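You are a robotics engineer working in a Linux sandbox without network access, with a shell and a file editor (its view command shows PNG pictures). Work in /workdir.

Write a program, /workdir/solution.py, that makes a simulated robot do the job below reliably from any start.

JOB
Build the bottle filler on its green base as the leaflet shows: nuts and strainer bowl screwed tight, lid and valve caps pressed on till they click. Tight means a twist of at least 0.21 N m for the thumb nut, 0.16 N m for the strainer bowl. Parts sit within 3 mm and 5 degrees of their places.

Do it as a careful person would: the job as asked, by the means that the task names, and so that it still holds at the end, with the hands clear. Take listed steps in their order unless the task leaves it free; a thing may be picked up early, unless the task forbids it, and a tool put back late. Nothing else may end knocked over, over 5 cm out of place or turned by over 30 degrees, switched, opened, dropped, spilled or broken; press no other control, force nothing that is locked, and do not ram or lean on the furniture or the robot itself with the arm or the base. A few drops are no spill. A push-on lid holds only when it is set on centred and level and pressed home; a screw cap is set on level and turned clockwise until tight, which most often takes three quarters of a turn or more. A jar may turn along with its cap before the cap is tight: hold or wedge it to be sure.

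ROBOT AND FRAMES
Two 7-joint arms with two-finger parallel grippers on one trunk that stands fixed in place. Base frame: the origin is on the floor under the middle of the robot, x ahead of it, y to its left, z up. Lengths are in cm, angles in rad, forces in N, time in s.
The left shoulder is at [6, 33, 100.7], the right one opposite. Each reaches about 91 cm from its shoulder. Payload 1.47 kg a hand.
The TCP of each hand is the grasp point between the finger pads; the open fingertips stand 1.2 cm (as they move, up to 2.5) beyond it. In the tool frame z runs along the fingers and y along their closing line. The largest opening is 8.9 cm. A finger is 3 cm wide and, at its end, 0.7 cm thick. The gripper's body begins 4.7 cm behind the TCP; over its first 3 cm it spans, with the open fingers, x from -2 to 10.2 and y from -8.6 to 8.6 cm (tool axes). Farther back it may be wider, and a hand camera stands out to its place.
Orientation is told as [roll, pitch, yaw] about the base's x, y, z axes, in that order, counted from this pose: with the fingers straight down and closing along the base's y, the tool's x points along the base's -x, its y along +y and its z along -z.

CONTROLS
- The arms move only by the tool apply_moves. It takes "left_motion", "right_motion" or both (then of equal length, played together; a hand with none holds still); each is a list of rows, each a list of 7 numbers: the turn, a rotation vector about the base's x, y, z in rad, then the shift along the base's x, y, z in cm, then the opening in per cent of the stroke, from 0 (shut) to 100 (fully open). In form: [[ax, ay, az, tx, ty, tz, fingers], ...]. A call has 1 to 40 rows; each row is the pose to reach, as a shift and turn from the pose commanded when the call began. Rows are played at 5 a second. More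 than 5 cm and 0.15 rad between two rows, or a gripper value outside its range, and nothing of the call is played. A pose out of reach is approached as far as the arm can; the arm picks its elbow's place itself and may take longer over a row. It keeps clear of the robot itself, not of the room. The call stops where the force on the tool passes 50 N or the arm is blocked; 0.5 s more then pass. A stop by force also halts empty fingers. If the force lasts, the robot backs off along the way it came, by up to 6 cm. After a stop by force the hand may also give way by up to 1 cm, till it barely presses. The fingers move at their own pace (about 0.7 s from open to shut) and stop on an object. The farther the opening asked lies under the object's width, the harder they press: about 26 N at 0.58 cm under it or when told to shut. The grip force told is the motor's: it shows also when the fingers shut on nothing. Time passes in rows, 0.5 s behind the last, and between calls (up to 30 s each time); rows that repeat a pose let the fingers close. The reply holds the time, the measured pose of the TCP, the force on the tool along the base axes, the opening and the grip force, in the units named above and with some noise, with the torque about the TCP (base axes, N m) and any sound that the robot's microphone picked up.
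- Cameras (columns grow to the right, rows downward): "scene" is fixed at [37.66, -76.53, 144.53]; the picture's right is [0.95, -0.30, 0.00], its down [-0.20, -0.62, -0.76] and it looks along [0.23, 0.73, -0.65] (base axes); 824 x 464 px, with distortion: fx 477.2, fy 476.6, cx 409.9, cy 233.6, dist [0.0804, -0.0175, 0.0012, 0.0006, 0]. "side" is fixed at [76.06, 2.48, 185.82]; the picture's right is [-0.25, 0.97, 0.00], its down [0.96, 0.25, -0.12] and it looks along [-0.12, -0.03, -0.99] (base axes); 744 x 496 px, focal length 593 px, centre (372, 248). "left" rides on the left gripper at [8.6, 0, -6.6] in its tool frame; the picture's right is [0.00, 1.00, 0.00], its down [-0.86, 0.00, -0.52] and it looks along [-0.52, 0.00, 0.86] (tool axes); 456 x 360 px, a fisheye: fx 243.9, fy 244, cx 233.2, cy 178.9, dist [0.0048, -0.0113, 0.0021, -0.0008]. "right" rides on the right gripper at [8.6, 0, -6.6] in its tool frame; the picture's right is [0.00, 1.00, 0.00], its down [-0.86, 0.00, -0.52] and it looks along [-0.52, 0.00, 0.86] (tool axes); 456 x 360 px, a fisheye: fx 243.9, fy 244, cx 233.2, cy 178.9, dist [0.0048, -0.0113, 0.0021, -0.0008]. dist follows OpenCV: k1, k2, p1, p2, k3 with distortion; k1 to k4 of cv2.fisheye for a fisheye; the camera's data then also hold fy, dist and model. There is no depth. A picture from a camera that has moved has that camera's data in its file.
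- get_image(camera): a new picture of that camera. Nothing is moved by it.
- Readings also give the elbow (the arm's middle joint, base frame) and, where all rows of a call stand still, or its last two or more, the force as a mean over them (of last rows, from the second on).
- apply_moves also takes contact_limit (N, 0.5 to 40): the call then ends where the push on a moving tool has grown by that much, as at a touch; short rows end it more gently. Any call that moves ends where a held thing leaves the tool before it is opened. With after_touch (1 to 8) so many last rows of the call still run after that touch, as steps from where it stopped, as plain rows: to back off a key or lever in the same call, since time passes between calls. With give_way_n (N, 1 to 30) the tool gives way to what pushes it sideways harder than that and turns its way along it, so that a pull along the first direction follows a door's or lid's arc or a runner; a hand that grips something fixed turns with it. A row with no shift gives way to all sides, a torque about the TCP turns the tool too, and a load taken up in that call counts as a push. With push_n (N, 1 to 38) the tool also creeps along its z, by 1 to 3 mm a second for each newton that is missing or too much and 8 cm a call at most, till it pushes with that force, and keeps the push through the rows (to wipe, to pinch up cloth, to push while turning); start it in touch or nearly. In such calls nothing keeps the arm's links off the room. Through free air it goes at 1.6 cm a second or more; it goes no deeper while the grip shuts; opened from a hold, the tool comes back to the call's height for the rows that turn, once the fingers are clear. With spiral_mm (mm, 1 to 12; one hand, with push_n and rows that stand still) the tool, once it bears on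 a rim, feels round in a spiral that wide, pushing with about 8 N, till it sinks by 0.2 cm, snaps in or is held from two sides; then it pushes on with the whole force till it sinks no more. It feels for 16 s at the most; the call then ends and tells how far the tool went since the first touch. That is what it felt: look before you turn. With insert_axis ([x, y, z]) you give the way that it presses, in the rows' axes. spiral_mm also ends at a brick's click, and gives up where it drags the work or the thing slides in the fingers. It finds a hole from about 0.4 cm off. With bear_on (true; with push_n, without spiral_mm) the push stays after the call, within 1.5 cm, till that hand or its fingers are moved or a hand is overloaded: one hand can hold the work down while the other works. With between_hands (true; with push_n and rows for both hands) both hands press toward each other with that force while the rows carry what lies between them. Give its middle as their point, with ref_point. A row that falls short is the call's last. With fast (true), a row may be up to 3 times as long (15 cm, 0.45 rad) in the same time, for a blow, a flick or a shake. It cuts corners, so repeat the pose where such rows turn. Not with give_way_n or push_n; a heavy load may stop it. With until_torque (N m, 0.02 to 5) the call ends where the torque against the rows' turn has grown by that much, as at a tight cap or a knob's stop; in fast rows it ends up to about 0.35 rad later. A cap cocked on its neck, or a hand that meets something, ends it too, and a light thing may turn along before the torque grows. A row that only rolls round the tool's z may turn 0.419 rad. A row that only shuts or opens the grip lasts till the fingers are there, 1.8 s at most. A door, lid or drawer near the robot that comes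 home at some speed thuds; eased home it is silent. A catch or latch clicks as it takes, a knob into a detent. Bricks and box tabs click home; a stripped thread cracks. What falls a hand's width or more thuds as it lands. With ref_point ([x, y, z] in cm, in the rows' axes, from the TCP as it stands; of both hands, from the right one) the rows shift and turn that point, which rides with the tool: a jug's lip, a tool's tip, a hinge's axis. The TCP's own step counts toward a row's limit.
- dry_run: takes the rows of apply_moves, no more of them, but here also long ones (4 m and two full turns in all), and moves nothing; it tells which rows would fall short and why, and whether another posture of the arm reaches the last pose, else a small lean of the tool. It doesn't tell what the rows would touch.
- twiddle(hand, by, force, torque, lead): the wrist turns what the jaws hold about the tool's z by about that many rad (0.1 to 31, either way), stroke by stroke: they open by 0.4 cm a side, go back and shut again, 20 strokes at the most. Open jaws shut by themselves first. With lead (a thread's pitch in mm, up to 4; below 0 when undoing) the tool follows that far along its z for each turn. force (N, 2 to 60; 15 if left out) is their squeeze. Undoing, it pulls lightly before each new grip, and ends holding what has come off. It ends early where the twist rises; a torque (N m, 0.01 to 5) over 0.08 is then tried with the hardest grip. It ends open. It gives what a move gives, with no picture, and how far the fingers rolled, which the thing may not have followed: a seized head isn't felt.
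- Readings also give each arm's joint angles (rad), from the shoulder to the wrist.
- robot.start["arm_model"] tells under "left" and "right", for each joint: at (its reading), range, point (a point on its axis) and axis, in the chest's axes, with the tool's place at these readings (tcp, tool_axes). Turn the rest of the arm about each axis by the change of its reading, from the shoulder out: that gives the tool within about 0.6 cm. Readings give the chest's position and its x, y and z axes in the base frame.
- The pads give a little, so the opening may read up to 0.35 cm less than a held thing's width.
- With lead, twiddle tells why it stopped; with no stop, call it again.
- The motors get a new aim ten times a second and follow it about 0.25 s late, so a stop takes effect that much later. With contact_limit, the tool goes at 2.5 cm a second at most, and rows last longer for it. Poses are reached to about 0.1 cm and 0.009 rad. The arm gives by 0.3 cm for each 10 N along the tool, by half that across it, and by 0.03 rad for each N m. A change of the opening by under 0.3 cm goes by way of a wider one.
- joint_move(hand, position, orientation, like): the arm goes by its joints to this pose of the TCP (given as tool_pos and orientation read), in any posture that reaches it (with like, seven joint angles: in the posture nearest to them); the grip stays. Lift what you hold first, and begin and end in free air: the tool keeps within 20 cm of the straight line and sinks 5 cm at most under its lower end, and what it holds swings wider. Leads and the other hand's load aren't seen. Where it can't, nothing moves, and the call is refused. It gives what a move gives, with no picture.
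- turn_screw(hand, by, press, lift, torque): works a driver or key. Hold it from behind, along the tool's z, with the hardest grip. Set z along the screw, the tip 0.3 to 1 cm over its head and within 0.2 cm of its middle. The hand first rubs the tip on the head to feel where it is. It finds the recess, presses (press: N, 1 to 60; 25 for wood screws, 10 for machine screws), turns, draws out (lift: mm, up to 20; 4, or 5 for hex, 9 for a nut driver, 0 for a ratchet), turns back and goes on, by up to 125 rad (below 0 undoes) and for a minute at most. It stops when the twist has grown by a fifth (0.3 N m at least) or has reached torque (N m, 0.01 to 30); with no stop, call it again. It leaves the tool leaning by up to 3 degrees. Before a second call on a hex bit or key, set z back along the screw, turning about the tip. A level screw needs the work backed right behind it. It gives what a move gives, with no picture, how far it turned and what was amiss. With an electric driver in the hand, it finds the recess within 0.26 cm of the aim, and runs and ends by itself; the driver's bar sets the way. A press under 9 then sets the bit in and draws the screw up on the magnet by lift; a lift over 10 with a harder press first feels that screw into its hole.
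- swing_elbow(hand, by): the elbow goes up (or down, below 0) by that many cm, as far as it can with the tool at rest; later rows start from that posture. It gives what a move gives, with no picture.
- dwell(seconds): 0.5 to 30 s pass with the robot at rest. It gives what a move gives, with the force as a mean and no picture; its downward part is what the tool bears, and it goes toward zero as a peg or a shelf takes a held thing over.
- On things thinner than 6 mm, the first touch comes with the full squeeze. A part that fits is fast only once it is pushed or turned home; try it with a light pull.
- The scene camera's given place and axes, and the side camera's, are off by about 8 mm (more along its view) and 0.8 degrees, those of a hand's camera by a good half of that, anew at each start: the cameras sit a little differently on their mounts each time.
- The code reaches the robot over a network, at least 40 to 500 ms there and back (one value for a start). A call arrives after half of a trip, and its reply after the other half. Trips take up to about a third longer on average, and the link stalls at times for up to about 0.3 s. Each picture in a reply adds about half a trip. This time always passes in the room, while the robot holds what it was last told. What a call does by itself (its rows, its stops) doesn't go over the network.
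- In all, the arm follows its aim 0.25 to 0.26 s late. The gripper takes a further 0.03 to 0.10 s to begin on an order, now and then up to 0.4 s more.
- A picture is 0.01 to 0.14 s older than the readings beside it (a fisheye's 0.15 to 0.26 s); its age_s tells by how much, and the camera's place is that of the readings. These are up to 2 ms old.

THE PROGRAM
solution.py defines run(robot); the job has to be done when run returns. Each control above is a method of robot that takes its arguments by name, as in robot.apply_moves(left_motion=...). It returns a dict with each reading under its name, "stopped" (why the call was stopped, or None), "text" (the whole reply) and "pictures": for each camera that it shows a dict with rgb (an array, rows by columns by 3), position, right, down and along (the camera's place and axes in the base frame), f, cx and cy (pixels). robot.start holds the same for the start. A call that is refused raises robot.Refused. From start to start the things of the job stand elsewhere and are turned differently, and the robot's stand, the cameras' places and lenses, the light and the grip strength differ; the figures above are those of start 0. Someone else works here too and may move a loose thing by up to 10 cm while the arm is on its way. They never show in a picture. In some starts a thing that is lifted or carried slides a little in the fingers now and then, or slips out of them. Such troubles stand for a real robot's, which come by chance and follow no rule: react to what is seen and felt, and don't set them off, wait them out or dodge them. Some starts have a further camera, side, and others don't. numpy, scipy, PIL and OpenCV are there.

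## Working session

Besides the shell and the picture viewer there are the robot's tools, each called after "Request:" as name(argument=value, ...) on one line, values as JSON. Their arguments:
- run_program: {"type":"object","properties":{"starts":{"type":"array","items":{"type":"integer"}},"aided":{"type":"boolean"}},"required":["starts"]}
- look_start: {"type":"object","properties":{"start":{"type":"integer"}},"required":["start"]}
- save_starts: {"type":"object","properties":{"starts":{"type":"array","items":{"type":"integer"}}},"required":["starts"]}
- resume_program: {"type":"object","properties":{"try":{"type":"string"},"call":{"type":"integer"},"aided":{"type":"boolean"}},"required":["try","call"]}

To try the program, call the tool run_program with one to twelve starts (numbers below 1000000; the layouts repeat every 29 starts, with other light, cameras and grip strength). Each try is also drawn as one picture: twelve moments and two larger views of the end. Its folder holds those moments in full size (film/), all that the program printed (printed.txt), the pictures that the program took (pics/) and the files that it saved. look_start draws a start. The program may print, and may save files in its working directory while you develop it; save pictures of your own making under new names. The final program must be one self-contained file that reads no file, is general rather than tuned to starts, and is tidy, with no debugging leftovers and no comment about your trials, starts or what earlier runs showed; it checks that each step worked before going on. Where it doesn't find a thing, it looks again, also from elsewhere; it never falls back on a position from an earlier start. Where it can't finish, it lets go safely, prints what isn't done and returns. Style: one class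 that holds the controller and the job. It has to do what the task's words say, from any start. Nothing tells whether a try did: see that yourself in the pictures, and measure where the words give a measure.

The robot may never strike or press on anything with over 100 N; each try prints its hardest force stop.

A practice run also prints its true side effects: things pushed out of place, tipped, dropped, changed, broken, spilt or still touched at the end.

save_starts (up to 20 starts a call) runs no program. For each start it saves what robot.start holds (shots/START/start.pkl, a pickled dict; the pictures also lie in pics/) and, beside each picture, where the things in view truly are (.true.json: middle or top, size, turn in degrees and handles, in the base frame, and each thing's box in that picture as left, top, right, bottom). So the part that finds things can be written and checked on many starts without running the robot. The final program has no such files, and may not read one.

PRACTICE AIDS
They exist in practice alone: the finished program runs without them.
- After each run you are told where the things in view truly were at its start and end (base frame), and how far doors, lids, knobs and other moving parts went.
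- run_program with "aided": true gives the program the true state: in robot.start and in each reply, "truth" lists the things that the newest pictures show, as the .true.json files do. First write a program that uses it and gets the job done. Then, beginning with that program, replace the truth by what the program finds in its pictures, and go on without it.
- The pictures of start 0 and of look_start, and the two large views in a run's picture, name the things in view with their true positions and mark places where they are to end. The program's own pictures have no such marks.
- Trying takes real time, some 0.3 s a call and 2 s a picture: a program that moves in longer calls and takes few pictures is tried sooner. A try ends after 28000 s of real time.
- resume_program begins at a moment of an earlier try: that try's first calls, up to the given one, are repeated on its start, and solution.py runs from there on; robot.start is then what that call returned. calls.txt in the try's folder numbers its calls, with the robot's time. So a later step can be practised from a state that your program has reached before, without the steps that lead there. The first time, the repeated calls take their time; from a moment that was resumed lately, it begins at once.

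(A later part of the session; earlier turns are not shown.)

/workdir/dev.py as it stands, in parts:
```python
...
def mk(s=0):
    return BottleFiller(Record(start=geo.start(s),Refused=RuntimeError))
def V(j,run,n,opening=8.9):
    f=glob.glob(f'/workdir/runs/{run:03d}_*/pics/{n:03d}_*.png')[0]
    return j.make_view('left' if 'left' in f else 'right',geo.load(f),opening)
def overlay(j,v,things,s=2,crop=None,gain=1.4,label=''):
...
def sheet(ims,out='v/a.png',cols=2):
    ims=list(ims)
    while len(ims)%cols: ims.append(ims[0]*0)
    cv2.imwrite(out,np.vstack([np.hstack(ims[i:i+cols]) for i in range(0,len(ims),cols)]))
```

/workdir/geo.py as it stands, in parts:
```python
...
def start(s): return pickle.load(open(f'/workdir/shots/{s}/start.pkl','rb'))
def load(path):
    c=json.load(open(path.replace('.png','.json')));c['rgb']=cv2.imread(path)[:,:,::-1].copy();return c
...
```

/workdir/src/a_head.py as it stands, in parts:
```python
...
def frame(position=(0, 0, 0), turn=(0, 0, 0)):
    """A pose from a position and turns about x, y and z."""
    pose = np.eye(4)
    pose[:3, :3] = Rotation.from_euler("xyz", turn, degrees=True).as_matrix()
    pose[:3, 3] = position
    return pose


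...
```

View /workdir/v/a.png

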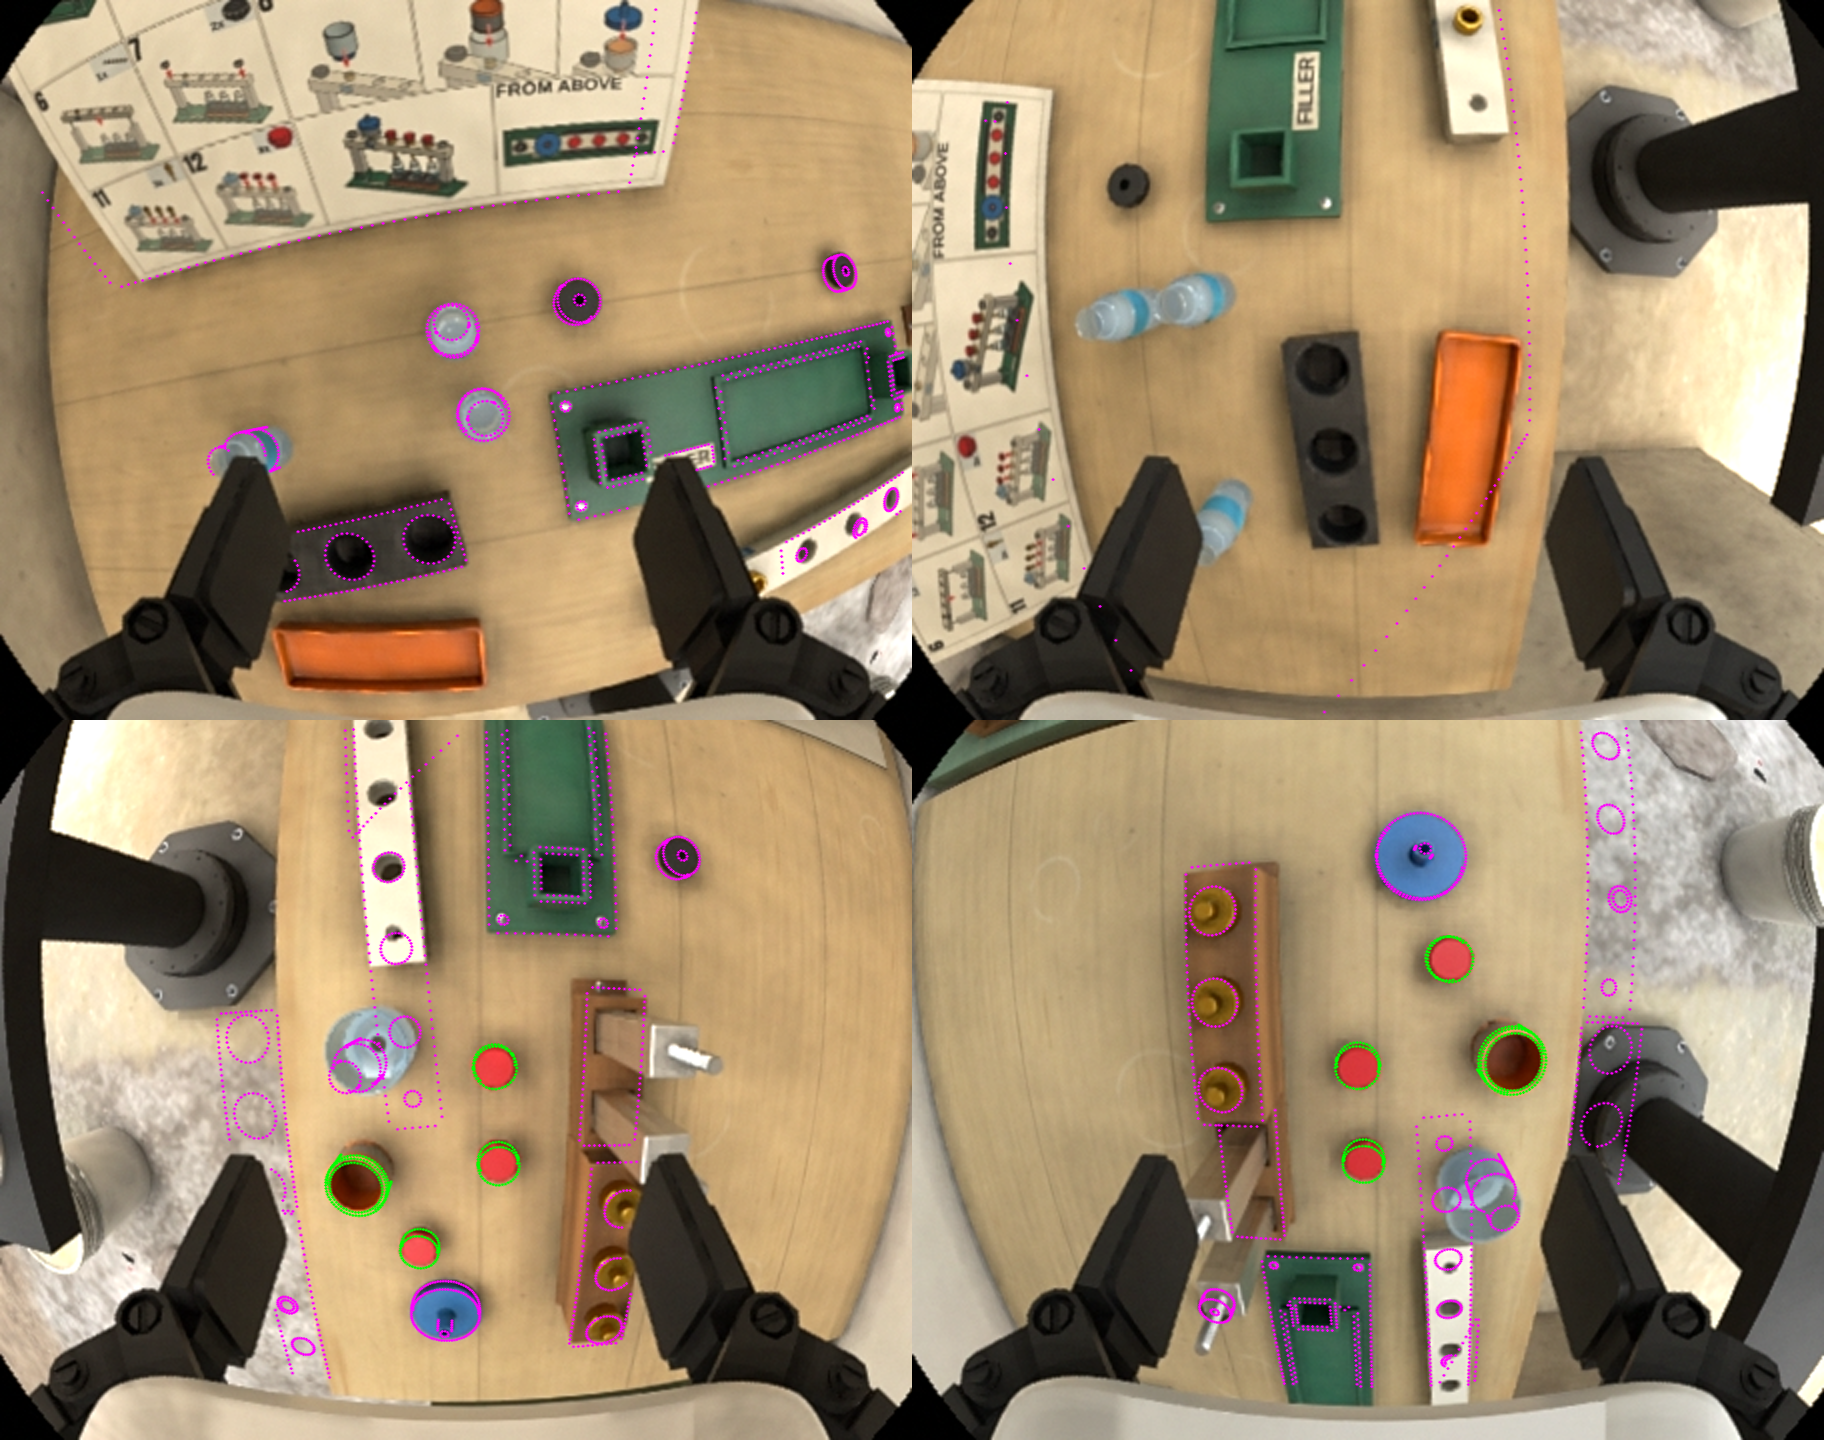

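View /workdir/start0/pics/000_scene.png

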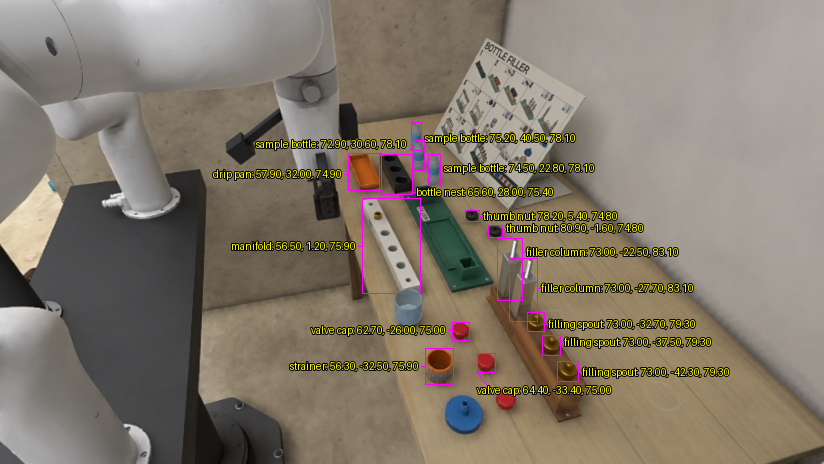

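```bash
cd /workdir; cat lib0.py e1.py geo.py; ls runs runs/007*; ls v
```

```text
import numpy as np, cv2, pickle
from scipy.spatial.transform import Rotation as Rot
R0=np.diag([-1.,1,-1])
def ori(yaw=0,pitch=0,roll=0):
    return Rot.from_euler('xyz',[roll,pitch,yaw],degrees=True).as_matrix()@R0
class B:
    def __init__(s,robot):
        s.r=robot; s.last=robot.start; s.g={}
        for h in('left','right'):
            s.g[h]=100
    def pose(s,h):
        return np.array(s.last[h+'_tool_pos'],float),Rot.from_euler('xyz',s.last[h+'_orientation']).as_matrix()@R0
    def go(s,h,p=None,R=None,g=None,step=4.5,rstep=0.14,hold=1,**kw):
        p0,Q=s.pose(h); p=p0 if p is None else np.array(p,float); R=Q if R is None else R
        if g is not None: s.g[h]=g
        rv=Rot.from_matrix(R@Q.T).as_rotvec(); d=p-p0
        n=int(max(1,np.ceil(np.linalg.norm(d)/step),np.ceil(np.linalg.norm(rv)/rstep)))
        rows=[[*(rv*k/n),*(d*k/n),s.g[h]] for k in range(1,n+1)]
        rows+=[rows[-1]]*hold
        return s.rows(h,rows,**kw)
    def rows(s,h,rows,**kw):
        s.last=s.r.apply_moves(**{h+'_motion':[[float(x) for x in r] for r in rows]},**kw)
        if s.last['stopped']: print('STOP',s.last['stopped'])
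        s.extra()
        return s.last
    def extra(s):
        for l in s.last['text'].split('\n'):
            if not l.startswith(('left_','right_','chest','time_s')): print('   >',l)
    def show(s,h,tag=''):
        L=s.last;print(tag,L['time_s'],L[h+'_tool_pos'],L[h+'_orientation'],'F',L[h+'_wrist_force'],'T',L[h+'_torque'],'w',L[h+'_grip_width'],L[h+'_finger_force'],'q',L[h+'_joint angles'])
    def look(s,h,target,dist,yaw=0,pitch=0):
        R=ori(yaw,pitch); al=R@np.array([-.5175,0,.8557])
        c=np.array(target)-al*dist; p=c-R@np.array([8.6,0,-6.6])
        s.go(h,p,R,hold=1); s.show(h,'look %s'%np.round(p,2))
        return s.r.get_image(camera=h)
    def jm(s,h,p,yaw,like):
        s.last=s.r.joint_move(hand=h,position=[float(v) for v in p],orientation=[0,0,float(np.radians(yaw))],like=like); s.extra(); s.show(h,'jm')
def run(robot):
    b=B(robot); b.extra=lambda:None
    b.jm('right',[55,-35,102],90,[0,0,0,1.7,0,1.7,0])
    b.jm('left',[55,35,102],90,[0,0,0,1.7,0,1.7,0])
    def V(h,p,yaw,pitch):
        b.go(h,p,ori(yaw,pitch),hold=3); b.show(h); robot.get_image(camera=h)
    V('left',[63,27,97],90,20)
    V('left',[69,12,90],90,30)
    V('left',[69,8,86],90,5)
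    V('left',[69,8,86],170,25)
    V('left',[71,10,92],150,35)
    V('left',[65,8,88],240,0)
    V('left',[63,6,90],300,-20)
    b.go('left',[58,20,98],ori(200))
    V('left',[72,24,97],170,35)
    b.go('left',[55,35,102],ori(180))
    b.go('right',[63,-25,99],ori(180,10))
    V('right',[63,-25,99],270,20)
    V('right',[69,-10,90],270,30)
    V('right',[68,-6,86],270,5)
    V('right',[69,-6,86],190,25)
    V('right',[71,-8,92],210,35)
    V('right',[63,-6,88],120,0)
    V('right',[61,-4,90],60,-20)
    b.go('right',[58,-20,100],ori(120))
    V('right',[61,-43,83],180,10)
    b.go('right',[55,-35,92],ori(120))
    V('right',[55,-26,85],90,-25)
    V('right',[60,-50,82],90,-20)
    b.go('right',[50,-20,102],ori(90))
    b.go('left',[50,14,95],ori(180))
    V('right',[50,-2,106],90,-55)
    b.go('left',[50,14,95],ori(90),g=35);b.show('left')
    robot.get_image(camera='right')
    b.go('left',[50,14,95],ori(180));b.show('left')
    robot.get_image(camera='right')
    b.go('right',[50,-25,106],ori(90))
import numpy as np, cv2, pickle, json
def rays(cam, uv):
    uv=np.asarray(uv,float).reshape(-1,1,2)
    K=np.array([[cam['f'],0,cam['cx']],[0,cam.get('fy',cam['f']),cam['cy']],[0,0,1]])
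    if cam.get('model')=='fisheye':
        n=cv2.fisheye.undistortPoints(uv,K,np.array(cam['dist'],float))
    else:
        n=cv2.undistortPoints(uv,K,np.array(cam.get('dist',[0,0,0,0,0]),float))
    n=n.reshape(-1,2)
    d=n[:,:1]*np.array(cam['right'])+n[:,1:]*np.array(cam['down'])+np.array(cam['along'])
    return d/np.linalg.norm(d,axis=1,keepdims=True)
def proj(cam,P):
    P=np.asarray(P,float); sh=P.shape[:-1]
    Q=(P.reshape(-1,3)-np.array(cam['position']))@np.array([cam['right'],cam['down'],cam['along']]).T
    if cam.get('model')=='fisheye':
        r=np.hypot(Q[:,0],Q[:,1])+1e-9; th=np.arctan2(r,Q[:,2]); k=cam['dist']
        td=th*(1+k[0]*th**2+k[1]*th**4+k[2]*th**6+k[3]*th**8)
        x,y=Q[:,0]/r*td,Q[:,1]/r*td
    else:
        k=cam.get('dist',[0,0,0,0,0]); a,b=Q[:,0]/Q[:,2],Q[:,1]/Q[:,2]; r2=a*a+b*b
        g=1+k[0]*r2+k[1]*r2**2+k[4]*r2**3
        x=a*g+2*k[2]*a*b+k[3]*(r2+2*a*a); y=b*g+k[2]*(r2+2*b*b)+2*k[3]*a*b
    return np.stack([cam['f']*x+cam['cx'],cam.get('fy',cam['f'])*y+cam['cy']],-1).reshape(*sh,2)
def tri(obs):
    A=np.zeros((3,3));b=np.zeros(3)
    for cam,uv in obs:
        d=rays(cam,uv)[0];M=np.eye(3)-np.outer(d,d);A+=M;b+=M@np.array(cam['position'])
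    return np.linalg.solve(A,b)
def onz(cam,uv,z):
    d=rays(cam,uv);p=np.array(cam['position']);return p+d*((z-p[2])/d[:,2:])
def start(s): return pickle.load(open(f'/workdir/shots/{s}/start.pkl','rb'))
def load(path):
    c=json.load(open(path.replace('.png','.json')));c['rgb']=cv2.imread(path)[:,:,::-1].copy();return c
def ortho(cam,x0,x1,y0,y1,z,res):
    X,Y=np.meshgrid(np.arange(x1,x0,-res),np.arange(y1,y0,-res),indexing='ij')
    uv=proj(cam,np.stack([X,Y,np.full_like(X,z)],-1)).astype(np.float32)
    return cv2.remap(cam['rgb'],uv[...,0],uv[...,1],cv2.INTER_CUBIC)
def grid(cam,x0,x1,y0,y1,z,res=0.025,gain=1.5):
    im=np.clip(ortho(cam,x0,x1,y0,y1,z,res)[:,:,::-1]*float(gain),0,255).astype(np.uint8).copy()
    for x in range(int(np.ceil(x0)),int(x1)+1):
        r=int((x1-x)/res); cv2.line(im,(0,r),(8,r),(0,255,255),1); cv2.putText(im,str(x),(10,r+4),0,0.35,(0,255,255),1)
        for y in range(int(np.ceil(y0)),int(y1)+1):
            c=int((y1-y)/res); cv2.circle(im,(c,r),1,(0,255,255),-1)
    for y in range(int(np.ceil(y0)),int(y1)+1):
        c=int((y1-y)/res); cv2.putText(im,str(y),(c-8,12),0,0.35,(0,255,255),1)
    return im
runs:
002_start1
004_start4
005_start4
006_start4
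007_start4

runs/007_start4:
calls.txt
film
film.png
pics
printed.txt
solution.py
a.png
b.png
c.png
o.png
side0.png
side1.png
```

```bash
cd /workdir; cat > t2.py <<'E'
from dev import *
for s in (0,1,5,11,20):
    st=geo.start(s); print(s,st['chest position'],st['chest axes'][0],st['left_tool_pos'],st['left_orientation'],st['left_joint angles'][6],st['right_tool_pos'],st['right_orientation'],st['right_joint angles'][6])
print([k for k in st])
print([ (j['range']) for j in st['arm_model']['left']['joints']] if 'joints' in st['arm_model']['left'] else st['arm_model']['left'])
j=mk(4)
j.mount_error,j.bench,_=pickle.load(open('/tmp/w4.pkl','rb'))
ims=[]
for r,n in ((7,30),(5,44),(7,51),(7,53),(7,48)):
    try: v=V(j,r,n)
    except Exception as e: print(r,n,e); continue
    t=Record(kind=RACK,pose=frame((73,-37.5,74)))
    cols=[Record(kind=COLUMN,pose=frame((73,y,74.6))) for y in(-22.5,-27.7)]
    sp=[Record(kind=SPOUT,pose=frame((73,y,75))) for y in(-32.7,-37.5,-42.3)]
    j.things=[t]+cols
    ims.append(overlay(j,v,[cols[1],t,cols[0]]+sp,s=3,crop=700))
sheet(ims,cols=3)
E
python3 t2.py; ls runs/007_start4/pics | grep png | tr '\n' ' '
```

```text
0 [-0.01, 0.01, 100.7] [1.0, 0.0004, 0.0] [43.92, 14.56, 104.45] [0.001, 0.0, 0.0] -2.648 [42.06, -19.34, 105.56] [0.0, -0.002, 0.0] -2.423
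1 [0.02, 0.01, 100.69] [1.0, 0.0004, 0.0] [44.23, 13.57, 101.04] [0.0, 0.0, 0.0] -2.639 [34.91, -60.7, 106.92] [0.0, 0.0, 0.0] 2.342
5 [-0.0, 0.0, 100.7] [1.0, 0.0004, 0.0] [48.18, 23.09, 99.88] [0.0, -0.001, 0.002] -2.532 [40.73, -21.96, 103.95] [0.0, 0.0, 0.0] -2.412
11 [-0.0, 0.0, 100.71] [1.0, 0.0004, 0.0] [37.01, 12.8, 108.24] [0.0, 0.0, 0.0] -2.417 [35.78, -59.79, 107.82] [0.0, 0.0, 0.0] 2.372
20 [0.01, 0.0, 100.69] [1.0, 0.0004, 0.0] [42.94, 17.29, 107.24] [0.0, 0.0, 0.0] -2.679 [34.15, -61.51, 105.44] [0.0, 0.0, 0.0] 2.316
['stopped', 'text', 'time_s', 'left_tool_pos', 'left_orientation', 'left_wrist_force', 'left_torque', 'left_grip_width', 'left_finger_force', 'left_joint angles', 'left_elbow', 'right_tool_pos', 'right_orientation', 'right_wrist_force', 'right_torque', 'right_grip_width', 'right_finger_force', 'right_joint angles', 'right_elbow', 'chest position', 'chest axes', 'pictures', 'arm_model']
{'at': [0.68452, -0.27157, -0.2426, 2.01079, -0.06545, 1.39504, -2.67908], 'range': [[-3.05433, 3.05433], [-2.02458, 2.05949], [-3.05433, 3.05433], [-0.05236, 3.15905], [-3.05433, 3.05433], [-1.65806, 3.10669], [-3.05433, 3.05433]], 'point': [[6.0, 33.0, 0.0], [6.0, 33.0, 0.0], [-0.09, 37.97, 28.23], [4.51, 35.84, 29.59], [36.14, 20.66, 31.22], [36.14, 20.66, 31.22], [42.94, 17.27, 21.52]], 'axis': [[0.0, 0.0, -1.0], [0.6324, 0.7747, 0.0], [0.2078, -0.1696, -0.9634], [0.4346, 0.8983, -0.0644], [-0.8814, 0.4389, 0.1748], [0.4458, 0.8951, 0.0], [0.0, 0.0, 1.0]], 'slides': [False, False, False, False, False, False, False], 'tcp': [42.94, 17.27, 6.54], 'tool_axes': [[-1.0, -0.0004, 0.0], [-0.0004, 1.0, 0.0], [0.0, 0.0, -1.0]]}
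7 51 list index out of range
7 48 list index out of range
000_left.png 000_right.png 000_scene.png 000_side.png 006_left.png 008_left.png 010_left.png 013_left.png 016_left.png 018_left.png 021_left.png 025_left.png 030_right.png 033_right.png 035_right.png 038_right.png 040_right.png 043_right.png 045_right.png 049_right.png 053_right.png 056_right.png 061_right.png 064_right.png 066_right.png 
```

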